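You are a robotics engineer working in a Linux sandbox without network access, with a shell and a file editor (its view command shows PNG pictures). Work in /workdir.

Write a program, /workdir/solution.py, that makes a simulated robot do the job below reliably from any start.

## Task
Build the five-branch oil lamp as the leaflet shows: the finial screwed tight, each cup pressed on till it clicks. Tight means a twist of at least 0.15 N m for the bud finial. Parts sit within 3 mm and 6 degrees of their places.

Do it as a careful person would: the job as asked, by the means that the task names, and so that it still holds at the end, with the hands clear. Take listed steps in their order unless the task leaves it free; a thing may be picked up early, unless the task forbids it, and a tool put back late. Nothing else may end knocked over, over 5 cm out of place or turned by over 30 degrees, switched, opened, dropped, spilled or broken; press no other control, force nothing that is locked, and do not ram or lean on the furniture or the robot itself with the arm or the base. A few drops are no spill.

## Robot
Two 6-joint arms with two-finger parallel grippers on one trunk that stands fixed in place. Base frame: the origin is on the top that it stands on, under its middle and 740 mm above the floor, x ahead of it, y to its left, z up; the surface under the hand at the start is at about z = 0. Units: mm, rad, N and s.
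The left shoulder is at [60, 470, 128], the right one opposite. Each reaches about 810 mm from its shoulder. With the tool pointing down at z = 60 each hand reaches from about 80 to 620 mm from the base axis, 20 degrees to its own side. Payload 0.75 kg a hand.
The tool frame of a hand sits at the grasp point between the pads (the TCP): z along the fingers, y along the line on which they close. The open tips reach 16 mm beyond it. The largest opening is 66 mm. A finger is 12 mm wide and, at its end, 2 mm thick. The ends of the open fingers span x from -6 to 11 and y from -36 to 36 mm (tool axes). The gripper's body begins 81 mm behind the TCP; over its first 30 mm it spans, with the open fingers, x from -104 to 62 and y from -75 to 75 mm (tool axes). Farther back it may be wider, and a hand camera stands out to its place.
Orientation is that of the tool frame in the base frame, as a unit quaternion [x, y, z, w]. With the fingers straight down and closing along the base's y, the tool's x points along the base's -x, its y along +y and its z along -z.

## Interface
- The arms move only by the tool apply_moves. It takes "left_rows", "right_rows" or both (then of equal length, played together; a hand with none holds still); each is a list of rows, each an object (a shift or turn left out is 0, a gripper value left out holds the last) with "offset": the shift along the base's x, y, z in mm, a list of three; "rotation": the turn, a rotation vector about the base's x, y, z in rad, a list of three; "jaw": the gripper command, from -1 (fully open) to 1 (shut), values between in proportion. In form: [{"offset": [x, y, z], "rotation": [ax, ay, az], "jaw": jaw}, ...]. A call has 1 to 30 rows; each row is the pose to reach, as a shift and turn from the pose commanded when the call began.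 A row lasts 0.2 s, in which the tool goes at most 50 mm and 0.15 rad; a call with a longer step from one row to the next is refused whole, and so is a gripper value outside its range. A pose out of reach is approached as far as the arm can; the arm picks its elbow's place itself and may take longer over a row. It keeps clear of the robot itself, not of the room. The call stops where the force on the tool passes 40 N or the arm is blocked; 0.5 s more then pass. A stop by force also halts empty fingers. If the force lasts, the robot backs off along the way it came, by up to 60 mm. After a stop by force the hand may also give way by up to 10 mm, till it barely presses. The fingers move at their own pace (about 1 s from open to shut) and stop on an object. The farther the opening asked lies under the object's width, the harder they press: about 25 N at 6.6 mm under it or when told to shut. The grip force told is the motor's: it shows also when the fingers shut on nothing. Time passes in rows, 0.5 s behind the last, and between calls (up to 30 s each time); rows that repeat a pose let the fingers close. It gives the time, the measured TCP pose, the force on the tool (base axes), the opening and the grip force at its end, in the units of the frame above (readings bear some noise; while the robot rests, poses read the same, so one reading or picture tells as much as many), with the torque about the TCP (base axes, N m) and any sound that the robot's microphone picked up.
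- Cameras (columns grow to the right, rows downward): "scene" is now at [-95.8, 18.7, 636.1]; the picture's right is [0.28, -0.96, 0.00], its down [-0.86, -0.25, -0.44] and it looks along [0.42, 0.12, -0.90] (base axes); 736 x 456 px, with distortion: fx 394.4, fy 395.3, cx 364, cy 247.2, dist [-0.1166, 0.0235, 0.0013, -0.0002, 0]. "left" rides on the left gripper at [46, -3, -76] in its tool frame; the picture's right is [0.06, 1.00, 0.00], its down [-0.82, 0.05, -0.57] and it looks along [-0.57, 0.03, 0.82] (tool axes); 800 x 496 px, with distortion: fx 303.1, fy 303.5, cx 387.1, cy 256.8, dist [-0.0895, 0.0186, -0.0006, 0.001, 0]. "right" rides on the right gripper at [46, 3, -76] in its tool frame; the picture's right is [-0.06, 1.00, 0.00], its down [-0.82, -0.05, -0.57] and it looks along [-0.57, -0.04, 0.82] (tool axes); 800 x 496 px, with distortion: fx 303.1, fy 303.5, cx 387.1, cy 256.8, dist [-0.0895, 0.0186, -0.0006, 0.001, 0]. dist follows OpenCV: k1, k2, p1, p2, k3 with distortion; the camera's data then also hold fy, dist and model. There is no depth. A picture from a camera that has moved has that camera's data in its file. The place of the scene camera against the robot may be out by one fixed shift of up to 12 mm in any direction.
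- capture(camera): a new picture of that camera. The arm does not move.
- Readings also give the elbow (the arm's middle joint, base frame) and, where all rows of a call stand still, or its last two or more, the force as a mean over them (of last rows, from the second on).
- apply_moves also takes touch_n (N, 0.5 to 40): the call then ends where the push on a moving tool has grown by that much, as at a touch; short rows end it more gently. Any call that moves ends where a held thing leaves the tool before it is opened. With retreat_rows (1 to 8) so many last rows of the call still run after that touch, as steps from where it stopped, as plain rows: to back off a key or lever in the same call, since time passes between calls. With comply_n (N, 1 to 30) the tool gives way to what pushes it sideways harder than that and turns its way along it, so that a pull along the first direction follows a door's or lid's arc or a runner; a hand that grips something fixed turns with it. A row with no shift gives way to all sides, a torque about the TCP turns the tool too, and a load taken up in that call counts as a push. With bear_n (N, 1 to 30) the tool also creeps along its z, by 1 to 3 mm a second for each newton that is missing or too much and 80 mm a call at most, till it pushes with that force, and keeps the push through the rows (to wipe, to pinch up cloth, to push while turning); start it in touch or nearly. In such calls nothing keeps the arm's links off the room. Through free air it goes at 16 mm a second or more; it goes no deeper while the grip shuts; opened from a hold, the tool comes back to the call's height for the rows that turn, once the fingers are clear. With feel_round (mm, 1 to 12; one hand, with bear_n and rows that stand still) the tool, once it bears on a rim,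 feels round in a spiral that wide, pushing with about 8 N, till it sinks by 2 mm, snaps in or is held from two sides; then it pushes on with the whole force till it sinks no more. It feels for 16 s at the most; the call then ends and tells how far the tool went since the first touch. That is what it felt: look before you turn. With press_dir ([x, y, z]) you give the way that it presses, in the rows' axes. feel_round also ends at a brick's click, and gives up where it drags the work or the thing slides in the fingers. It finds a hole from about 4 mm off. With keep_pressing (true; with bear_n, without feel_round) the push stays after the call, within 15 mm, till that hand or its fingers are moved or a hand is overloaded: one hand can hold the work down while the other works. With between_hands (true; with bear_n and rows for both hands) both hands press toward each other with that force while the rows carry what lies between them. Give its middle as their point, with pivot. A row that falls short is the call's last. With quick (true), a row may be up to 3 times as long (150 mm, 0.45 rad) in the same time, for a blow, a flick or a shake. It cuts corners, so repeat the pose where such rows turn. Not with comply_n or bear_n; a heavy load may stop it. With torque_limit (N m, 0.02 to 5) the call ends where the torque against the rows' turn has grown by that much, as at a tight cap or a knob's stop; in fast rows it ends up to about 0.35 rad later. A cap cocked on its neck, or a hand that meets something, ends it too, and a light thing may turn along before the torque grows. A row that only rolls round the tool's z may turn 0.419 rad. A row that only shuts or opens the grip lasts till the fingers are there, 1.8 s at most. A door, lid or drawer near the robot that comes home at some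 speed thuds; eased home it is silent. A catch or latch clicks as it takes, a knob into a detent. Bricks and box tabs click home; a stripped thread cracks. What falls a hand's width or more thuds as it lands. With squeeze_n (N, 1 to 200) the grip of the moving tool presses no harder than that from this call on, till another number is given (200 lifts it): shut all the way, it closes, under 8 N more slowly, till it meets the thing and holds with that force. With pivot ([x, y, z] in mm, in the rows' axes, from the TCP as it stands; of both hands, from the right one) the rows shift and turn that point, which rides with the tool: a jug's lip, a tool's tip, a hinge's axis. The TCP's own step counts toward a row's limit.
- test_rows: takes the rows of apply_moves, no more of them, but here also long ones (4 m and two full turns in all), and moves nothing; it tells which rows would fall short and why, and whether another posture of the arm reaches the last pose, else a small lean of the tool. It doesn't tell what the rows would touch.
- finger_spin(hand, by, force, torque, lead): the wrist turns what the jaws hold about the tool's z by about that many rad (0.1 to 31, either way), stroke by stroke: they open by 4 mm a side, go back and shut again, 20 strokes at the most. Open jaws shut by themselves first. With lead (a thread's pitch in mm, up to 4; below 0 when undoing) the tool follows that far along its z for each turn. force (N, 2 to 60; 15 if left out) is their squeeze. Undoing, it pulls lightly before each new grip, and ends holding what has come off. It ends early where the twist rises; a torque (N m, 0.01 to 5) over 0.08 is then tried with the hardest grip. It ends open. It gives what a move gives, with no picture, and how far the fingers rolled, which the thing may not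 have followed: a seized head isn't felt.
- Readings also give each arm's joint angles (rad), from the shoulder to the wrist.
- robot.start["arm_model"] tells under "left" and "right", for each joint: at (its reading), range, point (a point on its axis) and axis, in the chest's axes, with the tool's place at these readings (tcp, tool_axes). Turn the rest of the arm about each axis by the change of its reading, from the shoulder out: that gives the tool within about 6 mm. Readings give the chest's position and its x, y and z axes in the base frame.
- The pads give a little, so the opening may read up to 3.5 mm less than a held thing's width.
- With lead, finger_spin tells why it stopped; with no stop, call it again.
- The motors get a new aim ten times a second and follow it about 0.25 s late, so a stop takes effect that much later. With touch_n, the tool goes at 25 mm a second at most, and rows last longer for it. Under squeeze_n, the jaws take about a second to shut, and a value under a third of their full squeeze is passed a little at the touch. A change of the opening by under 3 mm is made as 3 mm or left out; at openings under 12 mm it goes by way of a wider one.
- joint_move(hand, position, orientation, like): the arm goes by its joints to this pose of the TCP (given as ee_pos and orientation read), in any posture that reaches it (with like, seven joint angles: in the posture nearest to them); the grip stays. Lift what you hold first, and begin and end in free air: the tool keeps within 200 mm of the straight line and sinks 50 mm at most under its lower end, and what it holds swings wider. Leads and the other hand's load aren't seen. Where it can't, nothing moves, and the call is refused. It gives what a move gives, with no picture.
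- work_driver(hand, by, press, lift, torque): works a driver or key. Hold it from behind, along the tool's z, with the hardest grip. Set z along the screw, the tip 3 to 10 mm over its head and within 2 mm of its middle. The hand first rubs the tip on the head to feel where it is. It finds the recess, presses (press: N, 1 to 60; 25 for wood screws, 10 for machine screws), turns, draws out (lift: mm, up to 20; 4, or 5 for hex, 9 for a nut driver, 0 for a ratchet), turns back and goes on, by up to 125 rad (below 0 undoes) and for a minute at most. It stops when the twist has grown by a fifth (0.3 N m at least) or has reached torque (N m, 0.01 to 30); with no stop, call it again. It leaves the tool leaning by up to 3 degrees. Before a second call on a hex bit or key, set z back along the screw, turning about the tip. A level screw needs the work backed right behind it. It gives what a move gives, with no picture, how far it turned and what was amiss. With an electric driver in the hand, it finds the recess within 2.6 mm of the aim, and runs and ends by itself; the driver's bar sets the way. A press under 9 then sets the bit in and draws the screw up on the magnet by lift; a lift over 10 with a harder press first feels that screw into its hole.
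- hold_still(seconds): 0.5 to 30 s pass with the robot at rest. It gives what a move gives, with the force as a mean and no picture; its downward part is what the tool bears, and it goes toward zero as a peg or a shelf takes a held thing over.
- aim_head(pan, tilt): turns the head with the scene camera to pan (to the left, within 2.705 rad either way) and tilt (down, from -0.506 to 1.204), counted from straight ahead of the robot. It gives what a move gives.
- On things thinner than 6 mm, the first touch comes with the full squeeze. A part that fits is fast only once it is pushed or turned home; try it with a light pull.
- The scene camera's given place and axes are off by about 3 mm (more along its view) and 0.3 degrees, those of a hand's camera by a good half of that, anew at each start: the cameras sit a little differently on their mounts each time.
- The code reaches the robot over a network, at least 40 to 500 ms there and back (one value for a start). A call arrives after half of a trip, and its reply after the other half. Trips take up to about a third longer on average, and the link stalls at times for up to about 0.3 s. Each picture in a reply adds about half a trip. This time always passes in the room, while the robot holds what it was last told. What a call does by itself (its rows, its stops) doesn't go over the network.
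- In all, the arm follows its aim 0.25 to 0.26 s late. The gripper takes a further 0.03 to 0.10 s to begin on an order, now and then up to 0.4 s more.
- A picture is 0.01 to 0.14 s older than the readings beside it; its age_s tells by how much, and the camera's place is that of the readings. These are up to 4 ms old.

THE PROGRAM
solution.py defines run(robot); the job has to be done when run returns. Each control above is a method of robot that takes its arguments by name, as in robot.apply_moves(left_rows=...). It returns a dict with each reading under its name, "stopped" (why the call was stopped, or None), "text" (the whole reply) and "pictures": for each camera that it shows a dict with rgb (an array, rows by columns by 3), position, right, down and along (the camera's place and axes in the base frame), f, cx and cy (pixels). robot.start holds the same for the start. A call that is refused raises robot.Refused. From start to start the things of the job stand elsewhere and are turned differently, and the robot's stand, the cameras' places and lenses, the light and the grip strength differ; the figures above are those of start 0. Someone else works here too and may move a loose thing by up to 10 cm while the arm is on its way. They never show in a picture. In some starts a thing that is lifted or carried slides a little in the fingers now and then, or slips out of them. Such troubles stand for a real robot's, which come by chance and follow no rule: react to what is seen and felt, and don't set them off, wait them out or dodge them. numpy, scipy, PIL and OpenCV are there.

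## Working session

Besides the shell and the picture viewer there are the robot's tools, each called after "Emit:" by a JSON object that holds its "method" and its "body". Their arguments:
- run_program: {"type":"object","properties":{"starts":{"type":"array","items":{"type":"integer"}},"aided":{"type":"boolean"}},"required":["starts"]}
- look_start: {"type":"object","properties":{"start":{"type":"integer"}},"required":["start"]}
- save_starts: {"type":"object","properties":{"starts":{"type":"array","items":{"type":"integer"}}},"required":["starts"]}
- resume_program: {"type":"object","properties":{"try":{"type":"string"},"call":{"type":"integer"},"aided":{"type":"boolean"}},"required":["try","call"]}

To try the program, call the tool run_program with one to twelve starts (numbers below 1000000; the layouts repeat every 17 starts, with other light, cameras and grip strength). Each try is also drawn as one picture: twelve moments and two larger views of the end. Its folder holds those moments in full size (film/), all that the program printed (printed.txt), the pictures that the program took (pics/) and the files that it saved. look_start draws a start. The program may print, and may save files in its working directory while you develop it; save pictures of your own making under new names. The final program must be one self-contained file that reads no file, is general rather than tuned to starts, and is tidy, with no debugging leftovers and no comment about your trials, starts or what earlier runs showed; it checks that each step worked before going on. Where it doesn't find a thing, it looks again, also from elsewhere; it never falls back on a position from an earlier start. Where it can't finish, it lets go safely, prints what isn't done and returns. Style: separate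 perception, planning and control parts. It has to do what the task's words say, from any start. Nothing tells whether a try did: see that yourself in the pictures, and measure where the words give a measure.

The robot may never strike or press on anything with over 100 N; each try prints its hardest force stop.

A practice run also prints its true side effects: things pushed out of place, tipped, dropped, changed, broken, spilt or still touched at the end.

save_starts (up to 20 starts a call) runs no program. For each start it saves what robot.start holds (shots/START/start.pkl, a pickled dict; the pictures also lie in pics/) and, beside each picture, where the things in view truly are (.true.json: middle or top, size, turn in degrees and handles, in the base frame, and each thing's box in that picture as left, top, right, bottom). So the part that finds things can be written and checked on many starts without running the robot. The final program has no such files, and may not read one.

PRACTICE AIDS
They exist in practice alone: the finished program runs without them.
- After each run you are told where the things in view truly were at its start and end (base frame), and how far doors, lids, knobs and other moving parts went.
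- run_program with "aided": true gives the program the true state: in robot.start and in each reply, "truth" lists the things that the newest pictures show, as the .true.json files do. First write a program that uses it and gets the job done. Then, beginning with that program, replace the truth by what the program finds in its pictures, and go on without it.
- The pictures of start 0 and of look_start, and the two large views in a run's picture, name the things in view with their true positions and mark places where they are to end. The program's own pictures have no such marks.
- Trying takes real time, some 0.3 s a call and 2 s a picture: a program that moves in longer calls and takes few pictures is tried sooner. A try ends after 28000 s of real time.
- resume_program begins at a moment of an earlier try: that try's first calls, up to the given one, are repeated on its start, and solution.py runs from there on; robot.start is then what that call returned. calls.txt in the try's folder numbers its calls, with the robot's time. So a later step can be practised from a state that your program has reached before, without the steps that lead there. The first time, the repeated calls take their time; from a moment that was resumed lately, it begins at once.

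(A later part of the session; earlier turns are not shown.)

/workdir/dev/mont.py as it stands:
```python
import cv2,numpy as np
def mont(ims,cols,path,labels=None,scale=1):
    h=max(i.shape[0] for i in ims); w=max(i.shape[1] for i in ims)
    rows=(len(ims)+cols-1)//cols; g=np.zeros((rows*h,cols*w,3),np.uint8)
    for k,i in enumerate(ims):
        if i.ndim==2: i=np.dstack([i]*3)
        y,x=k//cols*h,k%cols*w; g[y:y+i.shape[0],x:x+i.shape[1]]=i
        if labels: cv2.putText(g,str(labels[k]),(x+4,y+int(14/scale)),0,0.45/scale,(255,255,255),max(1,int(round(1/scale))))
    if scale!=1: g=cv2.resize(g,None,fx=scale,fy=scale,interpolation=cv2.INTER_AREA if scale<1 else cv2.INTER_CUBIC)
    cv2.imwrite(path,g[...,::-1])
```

Emit:
{"method": "run_program", "body": {"starts": [26,27,28,29,30,31,32,33], "aided": true}}

```text
start 26: the program ran to its end; ended at 86 s after 45 calls; force stops 0; side effects: none; picture: runs/026_start26/film.png
truly, at the start (base frame, mm): lamp foot middle [192.0, -145.0, 100.0], turned 110.0 degrees; bulb stem middle [411.0, 71.0, 22.0], turned -51.0 degrees; five-hole hub middle [429.0, -77.0, 16.0], turned -120.0 degrees; banded stem middle [218.0, -358.0, 26.0], turned 8.0 degrees; top bowl middle [424.0, -304.0, 11.0], turned -123.0 degrees; scroll branch middle [249.0, 283.0, 8.0], turned -105.0 degrees; scroll branch middle [80.0, 109.0, 14.0], turned -36.0 degrees; scroll branch middle [492.0, 213.0, 14.0], turned -114.0 degrees; scroll branch middle [103.0, 2.0, 14.0], turned 79.0 degrees; scroll branch middle [311.0, -154.0, 14.0], turned 69.0 degrees; bud finial middle [432.0, -157.0, 26.0], turned 58.0 degrees; wick cup middle [512.0, -412.0, 13.0], turned 25.0 degrees; wick cup middle [86.0, -307.0,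 13.0], turned 84.0 degrees; wick cup middle [406.0, -219.0, 13.0], turned -115.0 degrees; wick cup middle [331.0, -404.0, 13.0], turned 64.0 degrees; wick cup middle [268.0, -549.0, 13.0], turned -173.0 degrees
truly, at the end (base frame, mm): lamp foot middle [192.0, -145.0, 100.0], turned 110.0 degrees; bulb stem middle [411.0, 71.0, 22.0], turned -51.0 degrees; five-hole hub middle [429.0, -77.0, 16.0], turned -120.0 degrees; banded stem middle [218.0, -358.0, 26.0], turned 8.0 degrees; top bowl middle [424.0, -304.0, 11.0], turned -123.0 degrees; scroll branch middle [249.0, 283.0, 8.0], turned -105.0 degrees; scroll branch middle [80.0, 109.0, 14.0], turned -36.0 degrees; scroll branch middle [492.0, 213.0, 14.0], turned -114.0 degrees; scroll branch middle [103.0, 2.0, 14.0], turned 79.0 degrees; scroll branch middle [311.0, -154.0, 14.0], turned 69.0 degrees; bud finial middle [432.0, -157.0, 26.0], turned 58.0 degrees; wick cup middle [512.0, -412.0, 13.0], turned 25.0 degrees; wick cup middle [86.0, -307.0, 13.0], turned 84.0 degrees; wick cup middle [406.0, -219.0, 13.0], turned -115.0 degrees; wick cup middle [331.0, -404.0, 13.0], turned 64.0 degrees; wick cup middle [268.0, -549.0, 13.0], turned -173.0 degrees

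start 27: the program ran to its end; ended at 93 s after 45 calls; force stops 0; side effects: none; picture: runs/026_start27/film.png
truly, at the start (base frame, mm): lamp foot middle [325.0, 122.0, 100.0], turned 118.0 degrees; bulb stem middle [130.0, 236.0, 22.0], turned -41.0 degrees; five-hole hub middle [486.0, 223.0, 16.0], turned -87.0 degrees; banded stem middle [187.0, 245.0, 26.0], turned -98.0 degrees; top bowl middle [487.0, -32.0, 11.0], turned -141.0 degrees; scroll branch middle [162.0, 585.0, 14.0], turned 176.0 degrees; scroll branch middle [346.0, 279.0, 14.0], turned 157.0 degrees; scroll branch middle [505.0, 561.0, 14.0], turned -67.0 degrees; scroll branch middle [180.0, 378.0, 14.0], turned -132.0 degrees; scroll branch middle [484.0, 327.0, 14.0], turned -90.0 degrees; bud finial middle [333.0, -48.0, 26.0], turned -109.0 degrees; wick cup middle [193.0, -1.0, 13.0], turned -121.0 degrees; wick cup middle [370.0, -139.0, 13.0], turned 14.0 degrees; wick cup middle [143.0, -97.0, 13.0], turned 156.0 degrees; wick cup middle [487.0, 85.0, 13.0], turned 116.0 degrees; wick cup middle [443.0, -131.0, 13.0], turned 25.0 degrees
truly, at the end (base frame, mm): lamp foot middle [325.0, 122.0, 100.0], turned 118.0 degrees; bulb stem middle [130.0, 236.0, 22.0], turned -41.0 degrees; five-hole hub middle [486.0, 223.0, 16.0], turned -87.0 degrees; banded stem middle [187.0, 245.0, 26.0], turned -98.0 degrees; top bowl middle [487.0, -32.0, 11.0], turned -141.0 degrees; scroll branch middle [162.0, 585.0, 14.0], turned 176.0 degrees; scroll branch middle [346.0, 279.0, 14.0], turned 157.0 degrees; scroll branch middle [505.0, 561.0, 14.0], turned -67.0 degrees; scroll branch middle [180.0, 378.0, 14.0], turned -132.0 degrees; scroll branch middle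 [484.0, 327.0, 14.0], turned -90.0 degrees; bud finial middle [333.0, -48.0, 26.0], turned -109.0 degrees; wick cup middle [193.0, -1.0, 13.0], turned -121.0 degrees; wick cup middle [370.0, -139.0, 13.0], turned 14.0 degrees; wick cup middle [143.0, -97.0, 13.0], turned 156.0 degrees; wick cup middle [487.0, 85.0, 13.0], turned 116.0 degrees; wick cup middle [443.0, -131.0, 13.0], turned 25.0 degrees

start 28: the program ran to its end; ended at 85 s after 45 calls; force stops 0; side effects: none; picture: runs/026_start28/film.png
truly, at the start (base frame, mm): lamp foot middle [363.0, -99.0, 100.0], turned -89.0 degrees; bulb stem middle [207.0, -163.0, 22.0], turned 105.0 degrees; five-hole hub middle [483.0, 32.0, 16.0], turned -93.0 degrees; banded stem middle [480.0, -50.0, 26.0], turned -28.0 degrees; top bowl middle [337.0, -380.0, 11.0], turned 114.0 degrees; scroll branch middle [241.0, 270.0, 14.0], turned -40.0 degrees; scroll branch middle [157.0, 125.0, 14.0], turned -14.0 degrees; scroll branch middle [166.0, 35.0, 14.0], turned 39.0 degrees; scroll branch middle [260.0, 376.0, 14.0], turned -49.0 degrees; scroll branch middle [449.0, 395.0, 14.0], turned -55.0 degrees; bud finial middle [306.0, -2.0, 26.0], turned -123.0 degrees; wick cup middle [374.0, 18.0, 13.0], turned 3.0 degrees; wick cup middle [297.0, -269.0, 13.0], turned 152.0 degrees; wick cup middle [442.0, -205.0, 13.0], turned -170.0 degrees; wick cup middle [377.0, -524.0, 13.0], turned 96.0 degrees; wick cup middle [483.0, -276.0, 13.0], turned 146.0 degrees
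truly, at the end (base frame, mm): lamp foot middle [363.0, -99.0, 100.0], turned -89.0 degrees; bulb stem middle [207.0, -163.0, 22.0], turned 105.0 degrees; five-hole hub middle [483.0, 32.0, 16.0], turned -93.0 degrees; banded stem middle [480.0, -50.0, 26.0], turned -28.0 degrees; top bowl middle [337.0, -380.0, 11.0], turned 114.0 degrees; scroll branch middle [241.0, 270.0, 14.0], turned -40.0 degrees; scroll branch middle [157.0, 125.0, 14.0], turned -14.0 degrees; scroll branch middle [166.0, 35.0, 14.0], turned 39.0 degrees; scroll branch middle [260.0, 376.0, 14.0], turned -49.0 degrees; scroll branch middle [449.0, 395.0, 14.0], turned -55.0 degrees; bud finial middle [306.0, -2.0, 26.0], turned -123.0 degrees; wick cup middle [374.0, 18.0, 13.0], turned 3.0 degrees; wick cup middle [297.0, -269.0, 13.0], turned 152.0 degrees; wick cup middle [442.0, -205.0, 13.0], turned -170.0 degrees; wick cup middle [377.0, -524.0, 13.0], turned 96.0 degrees; wick cup middle [483.0, -276.0, 13.0], turned 146.0 degrees

start 29: the program ran to its end; ended at 83 s after 45 calls; force stops 0; side effects: none; picture: runs/026_start29/film.png
truly, at the start (base frame, mm): lamp foot middle [327.0, 90.0, 100.0], turned -91.0 degrees; bulb stem middle [164.0, -114.0, 22.0], turned 95.0 degrees; five-hole hub middle [475.0, 103.0, 16.0], turned -121.0 degrees; banded stem middle [246.0, -25.0, 26.0], turned -159.0 degrees; top bowl middle [294.0, -139.0, 11.0], turned -160.0 degrees; scroll branch middle [458.0, 205.0, 14.0], turned -14.0 degrees; scroll branch middle [327.0, 437.0, 28.0], turned 0.0 degrees; scroll branch middle [219.0, 324.0, 14.0], turned 108.0 degrees; scroll branch middle [613.0, 296.0, 14.0], turned 129.0 degrees; scroll branch middle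 [345.0, 226.0, 27.0], turned 160.0 degrees; bud finial middle [146.0, -51.0, 26.0], turned -35.0 degrees; wick cup middle [440.0, -273.0, 13.0], turned 123.0 degrees; wick cup middle [220.0, -250.0, 13.0], turned -175.0 degrees; wick cup middle [488.0, -354.0, 13.0], turned -147.0 degrees; wick cup middle [310.0, -291.0, 13.0], turned -95.0 degrees; wick cup middle [246.0, -357.0, 13.0], turned -167.0 degrees
truly, at the end (base frame, mm): lamp foot middle [327.0, 90.0, 100.0], turned -91.0 degrees; bulb stem middle [164.0, -114.0, 22.0], turned 95.0 degrees; five-hole hub middle [475.0, 103.0, 16.0], turned -121.0 degrees; banded stem middle [246.0, -25.0, 26.0], turned -159.0 degrees; top bowl middle [294.0, -139.0, 11.0], turned -160.0 degrees; scroll branch middle [458.0, 205.0, 14.0], turned -14.0 degrees; scroll branch middle [327.0, 437.0, 28.0], turned 0.0 degrees; scroll branch middle [219.0, 324.0, 14.0], turned 108.0 degrees; scroll branch middle [613.0, 296.0, 14.0], turned 129.0 degrees; scroll branch middle [345.0, 226.0, 27.0], turned 160.0 degrees; bud finial middle [146.0, -51.0, 26.0], turned -35.0 degrees; wick cup middle [440.0, -273.0, 13.0], turned 123.0 degrees; wick cup middle [220.0, -250.0, 13.0], turned -175.0 degrees; wick cup middle [488.0, -354.0, 13.0], turned -147.0 degrees; wick cup middle [310.0, -291.0, 13.0], turned -95.0 degrees; wick cup middle [246.0, -357.0, 13.0], turned -167.0 degrees

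start 30: the program ran to its end; ended at 96 s after 45 calls; force stops 0; side effects: none; picture: runs/026_start30/film.png
truly, at the start (base frame, mm): lamp foot middle [302.0, 100.0, 100.0], turned -91.0 degrees; bulb stem middle [303.0, 239.0, 22.0], turned 9.0 degrees; five-hole hub middle [421.0, 262.0, 16.0], turned -96.0 degrees; banded stem middle [178.0, -83.0, 26.0], turned -5.0 degrees; top bowl middle [134.0, 101.0, 11.0], turned -111.0 degrees; scroll branch middle [41.0, 179.0, 14.0], turned -59.0 degrees; scroll branch middle [161.0, 192.0, 14.0], turned -152.0 degrees; scroll branch middle [419.0, 392.0, 14.0], turned -101.0 degrees; scroll branch middle [437.0, 88.0, 14.0], turned 26.0 degrees; scroll branch middle [256.0, 294.0, 8.0], turned -4.0 degrees; bud finial middle [309.0, -187.0, 26.0], turned -166.0 degrees; wick cup middle [439.0, -128.0, 13.0], turned 25.0 degrees; wick cup middle [292.0, -265.0, 13.0], turned -176.0 degrees; wick cup middle [365.0, -20.0, 13.0], turned 122.0 degrees; wick cup middle [177.0, 7.0, 13.0], turned -28.0 degrees; wick cup middle [261.0, -4.0, 13.0], turned -91.0 degrees
truly, at the end (base frame, mm): lamp foot middle [302.0, 100.0, 100.0], turned -91.0 degrees; bulb stem middle [303.0, 239.0, 22.0], turned 9.0 degrees; five-hole hub middle [421.0, 262.0, 16.0], turned -96.0 degrees; banded stem middle [178.0, -83.0, 26.0], turned -5.0 degrees; top bowl middle [134.0, 101.0, 11.0], turned -111.0 degrees; scroll branch middle [41.0, 179.0, 14.0], turned -59.0 degrees; scroll branch middle [161.0, 192.0, 14.0], turned -152.0 degrees; scroll branch middle [419.0, 392.0, 14.0], turned -101.0 degrees; scroll branch middle [437.0, 88.0, 14.0], turned 26.0 degrees; scroll branch middle [256.0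, 294.0, 8.0], turned -4.0 degrees; bud finial middle [309.0, -187.0, 26.0], turned -166.0 degrees; wick cup middle [439.0, -128.0, 13.0], turned 25.0 degrees; wick cup middle [292.0, -265.0, 13.0], turned -176.0 degrees; wick cup middle [365.0, -20.0, 13.0], turned 122.0 degrees; wick cup middle [177.0, 7.0, 13.0], turned -28.0 degrees; wick cup middle [261.0, -4.0, 13.0], turned -91.0 degrees

start 31: the program ran to its end; ended at 91 s after 45 calls; force stops 0; side effects: none; picture: runs/026_start31/film.png
truly, at the start (base frame, mm): lamp foot middle [451.0, -90.0, 100.0], turned -172.0 degrees; bulb stem middle [235.0, 132.0, 22.0], turned 148.0 degrees; five-hole hub middle [481.0, 42.0, 16.0], turned -124.0 degrees; banded stem middle [313.0, -22.0, 26.0], turned -1.0 degrees; top bowl middle [472.0, -300.0, 11.0], turned 156.0 degrees; scroll branch middle [475.0, 231.0, 14.0], turned 176.0 degrees; scroll branch middle [159.0, 244.0, 14.0], turned 108.0 degrees; scroll branch middle [236.0, -90.0, 14.0], turned 120.0 degrees; scroll branch middle [510.0, 295.0, 14.0], turned 3.0 degrees; scroll branch middle [219.0, 300.0, 14.0], turned -74.0 degrees; bud finial middle [233.0, -290.0, 26.0], turned -107.0 degrees; wick cup middle [324.0, -407.0, 13.0], turned -54.0 degrees; wick cup middle [160.0, -178.0, 13.0], turned -113.0 degrees; wick cup middle [342.0, -241.0, 13.0], turned 141.0 degrees; wick cup middle [479.0, -386.0, 13.0], turned 150.0 degrees; wick cup middle [168.0, -315.0, 13.0], turned 23.0 degrees
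truly, at the end (base frame, mm): lamp foot middle [451.0, -90.0, 100.0], turned -172.0 degrees; bulb stem middle [235.0, 132.0, 22.0], turned 148.0 degrees; five-hole hub middle [481.0, 42.0, 16.0], turned -124.0 degrees; banded stem middle [313.0, -22.0, 26.0], turned -1.0 degrees; top bowl middle [472.0, -300.0, 11.0], turned 156.0 degrees; scroll branch middle [475.0, 231.0, 14.0], turned 176.0 degrees; scroll branch middle [159.0, 244.0, 14.0], turned 108.0 degrees; scroll branch middle [236.0, -90.0, 14.0], turned 120.0 degrees; scroll branch middle [510.0, 295.0, 14.0], turned 3.0 degrees; scroll branch middle [219.0, 300.0, 14.0], turned -74.0 degrees; bud finial middle [233.0, -290.0, 26.0], turned -107.0 degrees; wick cup middle [324.0, -407.0, 13.0], turned -54.0 degrees; wick cup middle [160.0, -178.0, 13.0], turned -113.0 degrees; wick cup middle [342.0, -241.0, 13.0], turned 141.0 degrees; wick cup middle [479.0, -386.0, 13.0], turned 150.0 degrees; wick cup middle [168.0, -315.0, 13.0], turned 23.0 degrees

start 32: the program ran to its end; ended at 93 s after 45 calls; force stops 0; side effects: none; picture: runs/026_start32/film.png
truly, at the start (base frame, mm): lamp foot middle [290.0, -5.0, 100.0], turned -173.0 degrees; bulb stem middle [302.0, -341.0, 22.0], turned -53.0 degrees; five-hole hub middle [505.0, 26.0, 16.0], turned -86.0 degrees; banded stem middle [250.0, -161.0, 26.0], turned -98.0 degrees; top bowl middle [413.0, -225.0, 11.0], turned -148.0 degrees; scroll branch middle [238.0, 167.0, 14.0], turned -29.0 degrees; scroll branch middle [502.0, 149.0, 14.0], turned -67.0 degrees; scroll branch middle [523.0, 251.0, 14.0], turned 37.0 degrees; scroll branch middle [287.0, 279.0, 8.0], turned -65.0 degrees; scroll branch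 middle [202.0, 353.0, 14.0], turned -144.0 degrees; bud finial middle [313.0, -258.0, 26.0], turned 19.0 degrees; wick cup middle [214.0, -451.0, 13.0], turned 45.0 degrees; wick cup middle [392.0, -368.0, 13.0], turned -103.0 degrees; wick cup middle [129.0, -77.0, 13.0], turned -132.0 degrees; wick cup middle [482.0, -379.0, 13.0], turned -33.0 degrees; wick cup middle [498.0, -129.0, 13.0], turned -3.0 degrees
truly, at the end (base frame, mm): lamp foot middle [290.0, -5.0, 100.0], turned -173.0 degrees; bulb stem middle [302.0, -341.0, 22.0], turned -53.0 degrees; five-hole hub middle [505.0, 26.0, 16.0], turned -86.0 degrees; banded stem middle [250.0, -161.0, 26.0], turned -98.0 degrees; top bowl middle [413.0, -225.0, 11.0], turned -148.0 degrees; scroll branch middle [238.0, 167.0, 14.0], turned -29.0 degrees; scroll branch middle [502.0, 149.0, 14.0], turned -67.0 degrees; scroll branch middle [523.0, 251.0, 14.0], turned 37.0 degrees; scroll branch middle [287.0, 279.0, 8.0], turned -65.0 degrees; scroll branch middle [202.0, 353.0, 14.0], turned -144.0 degrees; bud finial middle [313.0, -258.0, 26.0], turned 19.0 degrees; wick cup middle [214.0, -451.0, 13.0], turned 45.0 degrees; wick cup middle [392.0, -368.0, 13.0], turned -103.0 degrees; wick cup middle [129.0, -77.0, 13.0], turned -132.0 degrees; wick cup middle [482.0, -379.0, 13.0], turned -33.0 degrees; wick cup middle [498.0, -129.0, 13.0], turned -3.0 degrees

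start 33: the program ran to its end; ended at 77 s after 45 calls; force stops 0; side effects: none; picture: runs/026_start33/film.png
truly, at the start (base frame, mm): lamp foot middle [307.0, -11.0, 100.0], turned -175.0 degrees; bulb stem middle [224.0, 163.0, 22.0], turned -81.0 degrees; five-hole hub middle [409.0, 120.0, 16.0], turned -96.0 degrees; banded stem middle [240.0, -167.0, 26.0], turned -34.0 degrees; top bowl middle [439.0, -184.0, 11.0], turned -150.0 degrees; scroll branch middle [282.0, 494.0, 14.0], turned -69.0 degrees; scroll branch middle [230.0, 341.0, 8.0], turned 2.0 degrees; scroll branch middle [203.0, 288.0, 14.0], turned -9.0 degrees; scroll branch middle [129.0, 56.0, 14.0], turned 19.0 degrees; scroll branch middle [445.0, 198.0, 8.0], turned -175.0 degrees; bud finial middle [472.0, 44.0, 26.0], turned 172.0 degrees; wick cup middle [298.0, -280.0, 13.0], turned -143.0 degrees; wick cup middle [431.0, -68.0, 13.0], turned -16.0 degrees; wick cup middle [355.0, -389.0, 13.0], turned 168.0 degrees; wick cup middle [482.0, -368.0, 13.0], turned 68.0 degrees; wick cup middle [174.0, -363.0, 13.0], turned 96.0 degrees
truly, at the end (base frame, mm): lamp foot middle [307.0, -11.0, 100.0], turned -175.0 degrees; bulb stem middle [224.0, 163.0, 22.0], turned -81.0 degrees; five-hole hub middle [409.0, 120.0, 16.0], turned -96.0 degrees; banded stem middle [240.0, -167.0, 26.0], turned -34.0 degrees; top bowl middle [439.0, -184.0, 11.0], turned -150.0 degrees; scroll branch middle [282.0, 494.0, 14.0], turned -69.0 degrees; scroll branch middle [230.0, 341.0, 8.0], turned 2.0 degrees; scroll branch middle [203.0, 288.0, 14.0], turned -9.0 degrees; scroll branch middle [129.0, 56.0, 14.0], turned 19.0 degrees; scroll branch middle [445.0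, 198.0, 8.0], turned -175.0 degrees; bud finial middle [472.0, 44.0, 26.0], turned 172.0 degrees; wick cup middle [298.0, -280.0, 13.0], turned -143.0 degrees; wick cup middle [431.0, -68.0, 13.0], turned -16.0 degrees; wick cup middle [355.0, -389.0, 13.0], turned 168.0 degrees; wick cup middle [482.0, -368.0, 13.0], turned 68.0 degrees; wick cup middle [174.0, -363.0, 13.0], turned 96.0 degrees
```

```bash
cd /workdir/dev && cat > data.py <<'E'
from core import *
def load(s): return pickle.load(open(glob.glob(f'/workdir/runs/02[56]_start{s}/rec.pkl')[0],'rb'))
SH={x.name:x for x in (FOOT,BULB,HUB,BANDED,BOWL,FINIAL,CUP,BRANCH)}
E
python - <<'E'
from data import *
mont([load(s)[0]['pic']['rgb'] for s in range(17,33)],4,'/workdir/tmp/a.png',list(range(17,33)),scale=.68)
E
```

```text
(no output)
```

View /workdir/tmp/a.png

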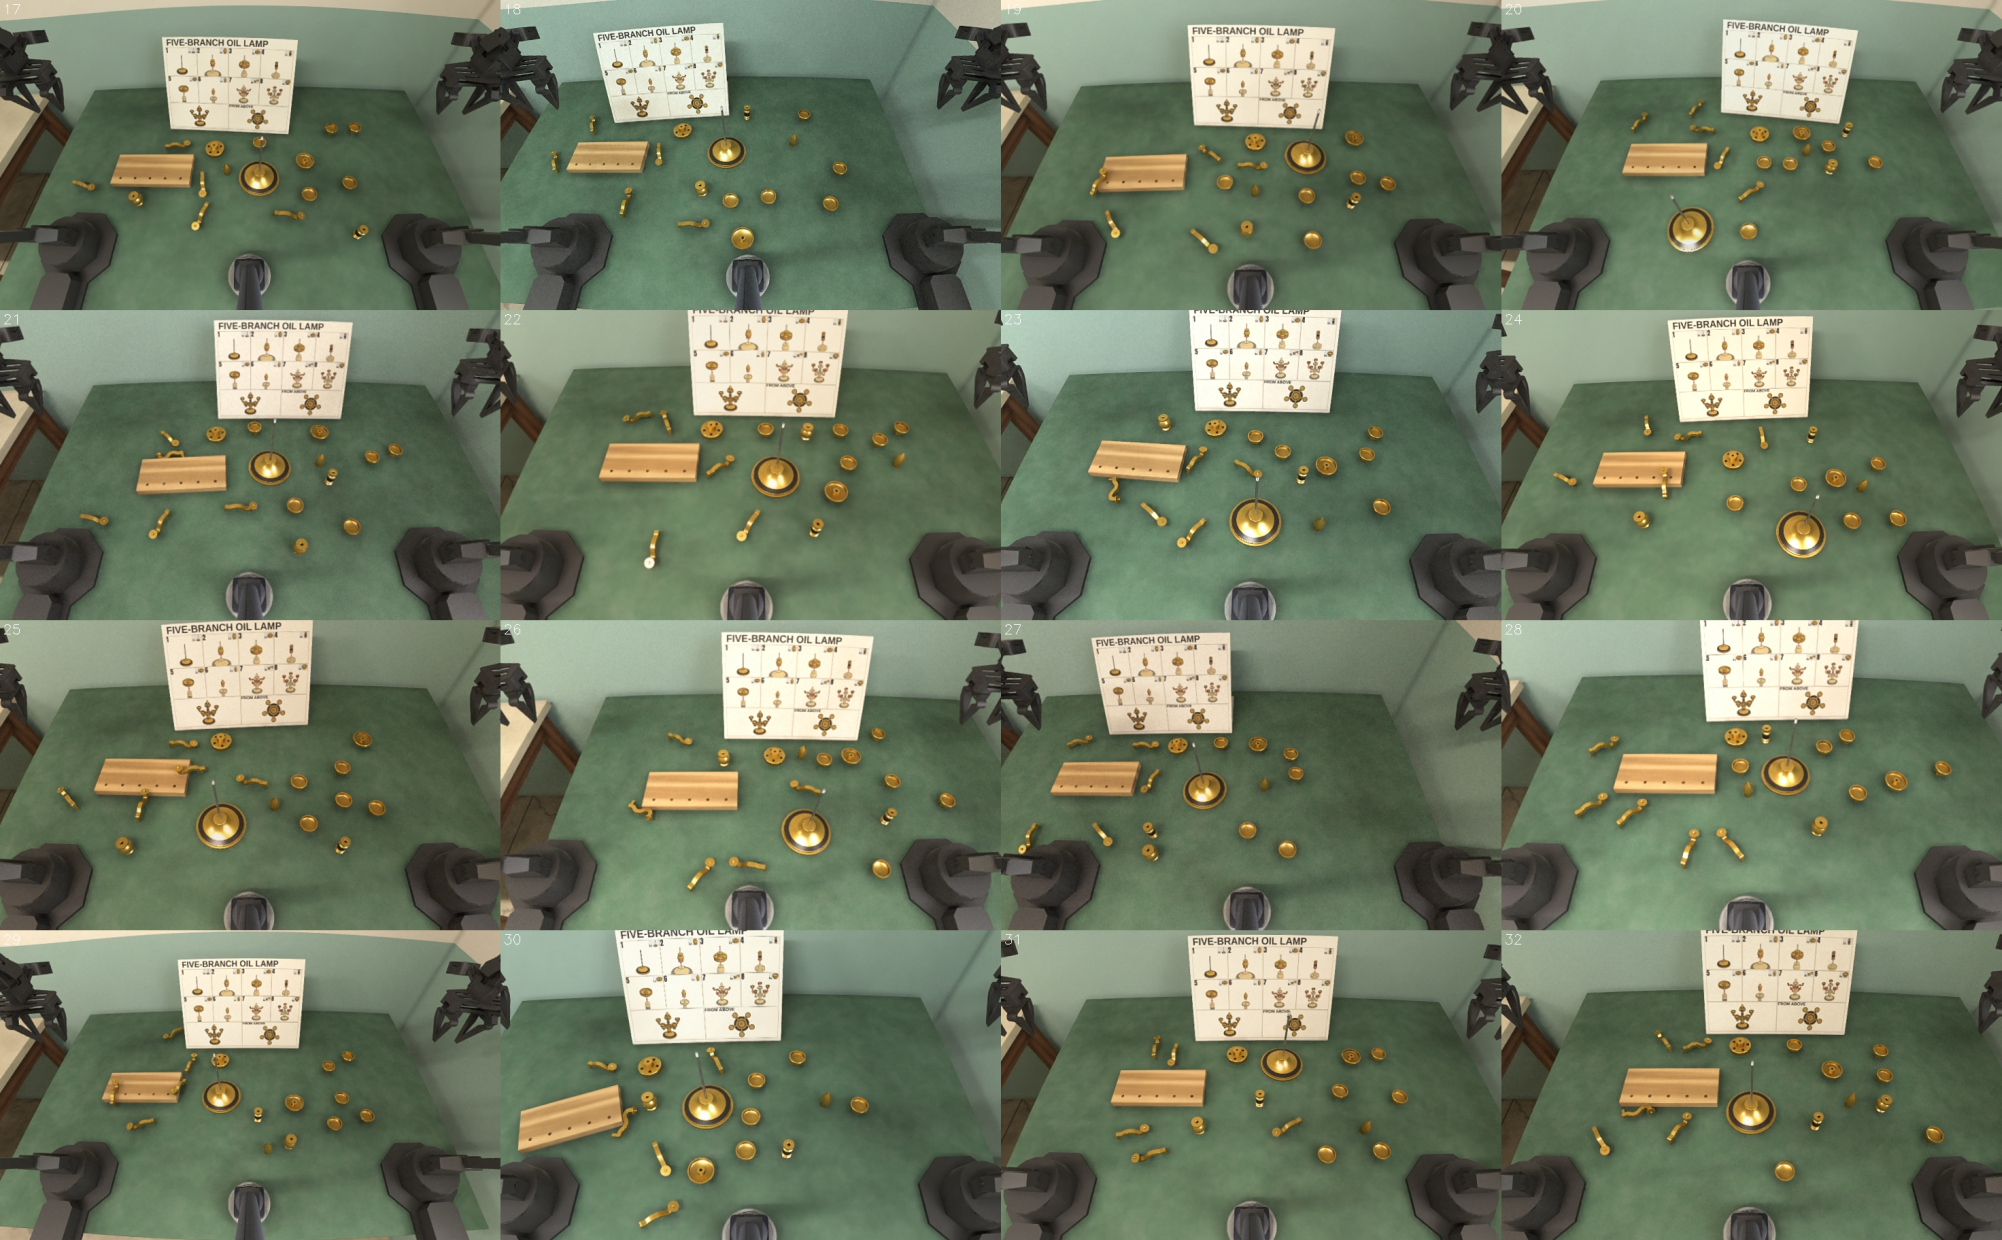

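```bash
cd /workdir/dev && python - <<'E'
from data import *
R=load(29)[2:]
mont([r['pic']['rgb'][::-1,::-1] for r in R],4,'/workdir/tmp/a.png',[r['cam']+r['tag'] for r in R],scale=.55)
E
```

```text
(no output)
```

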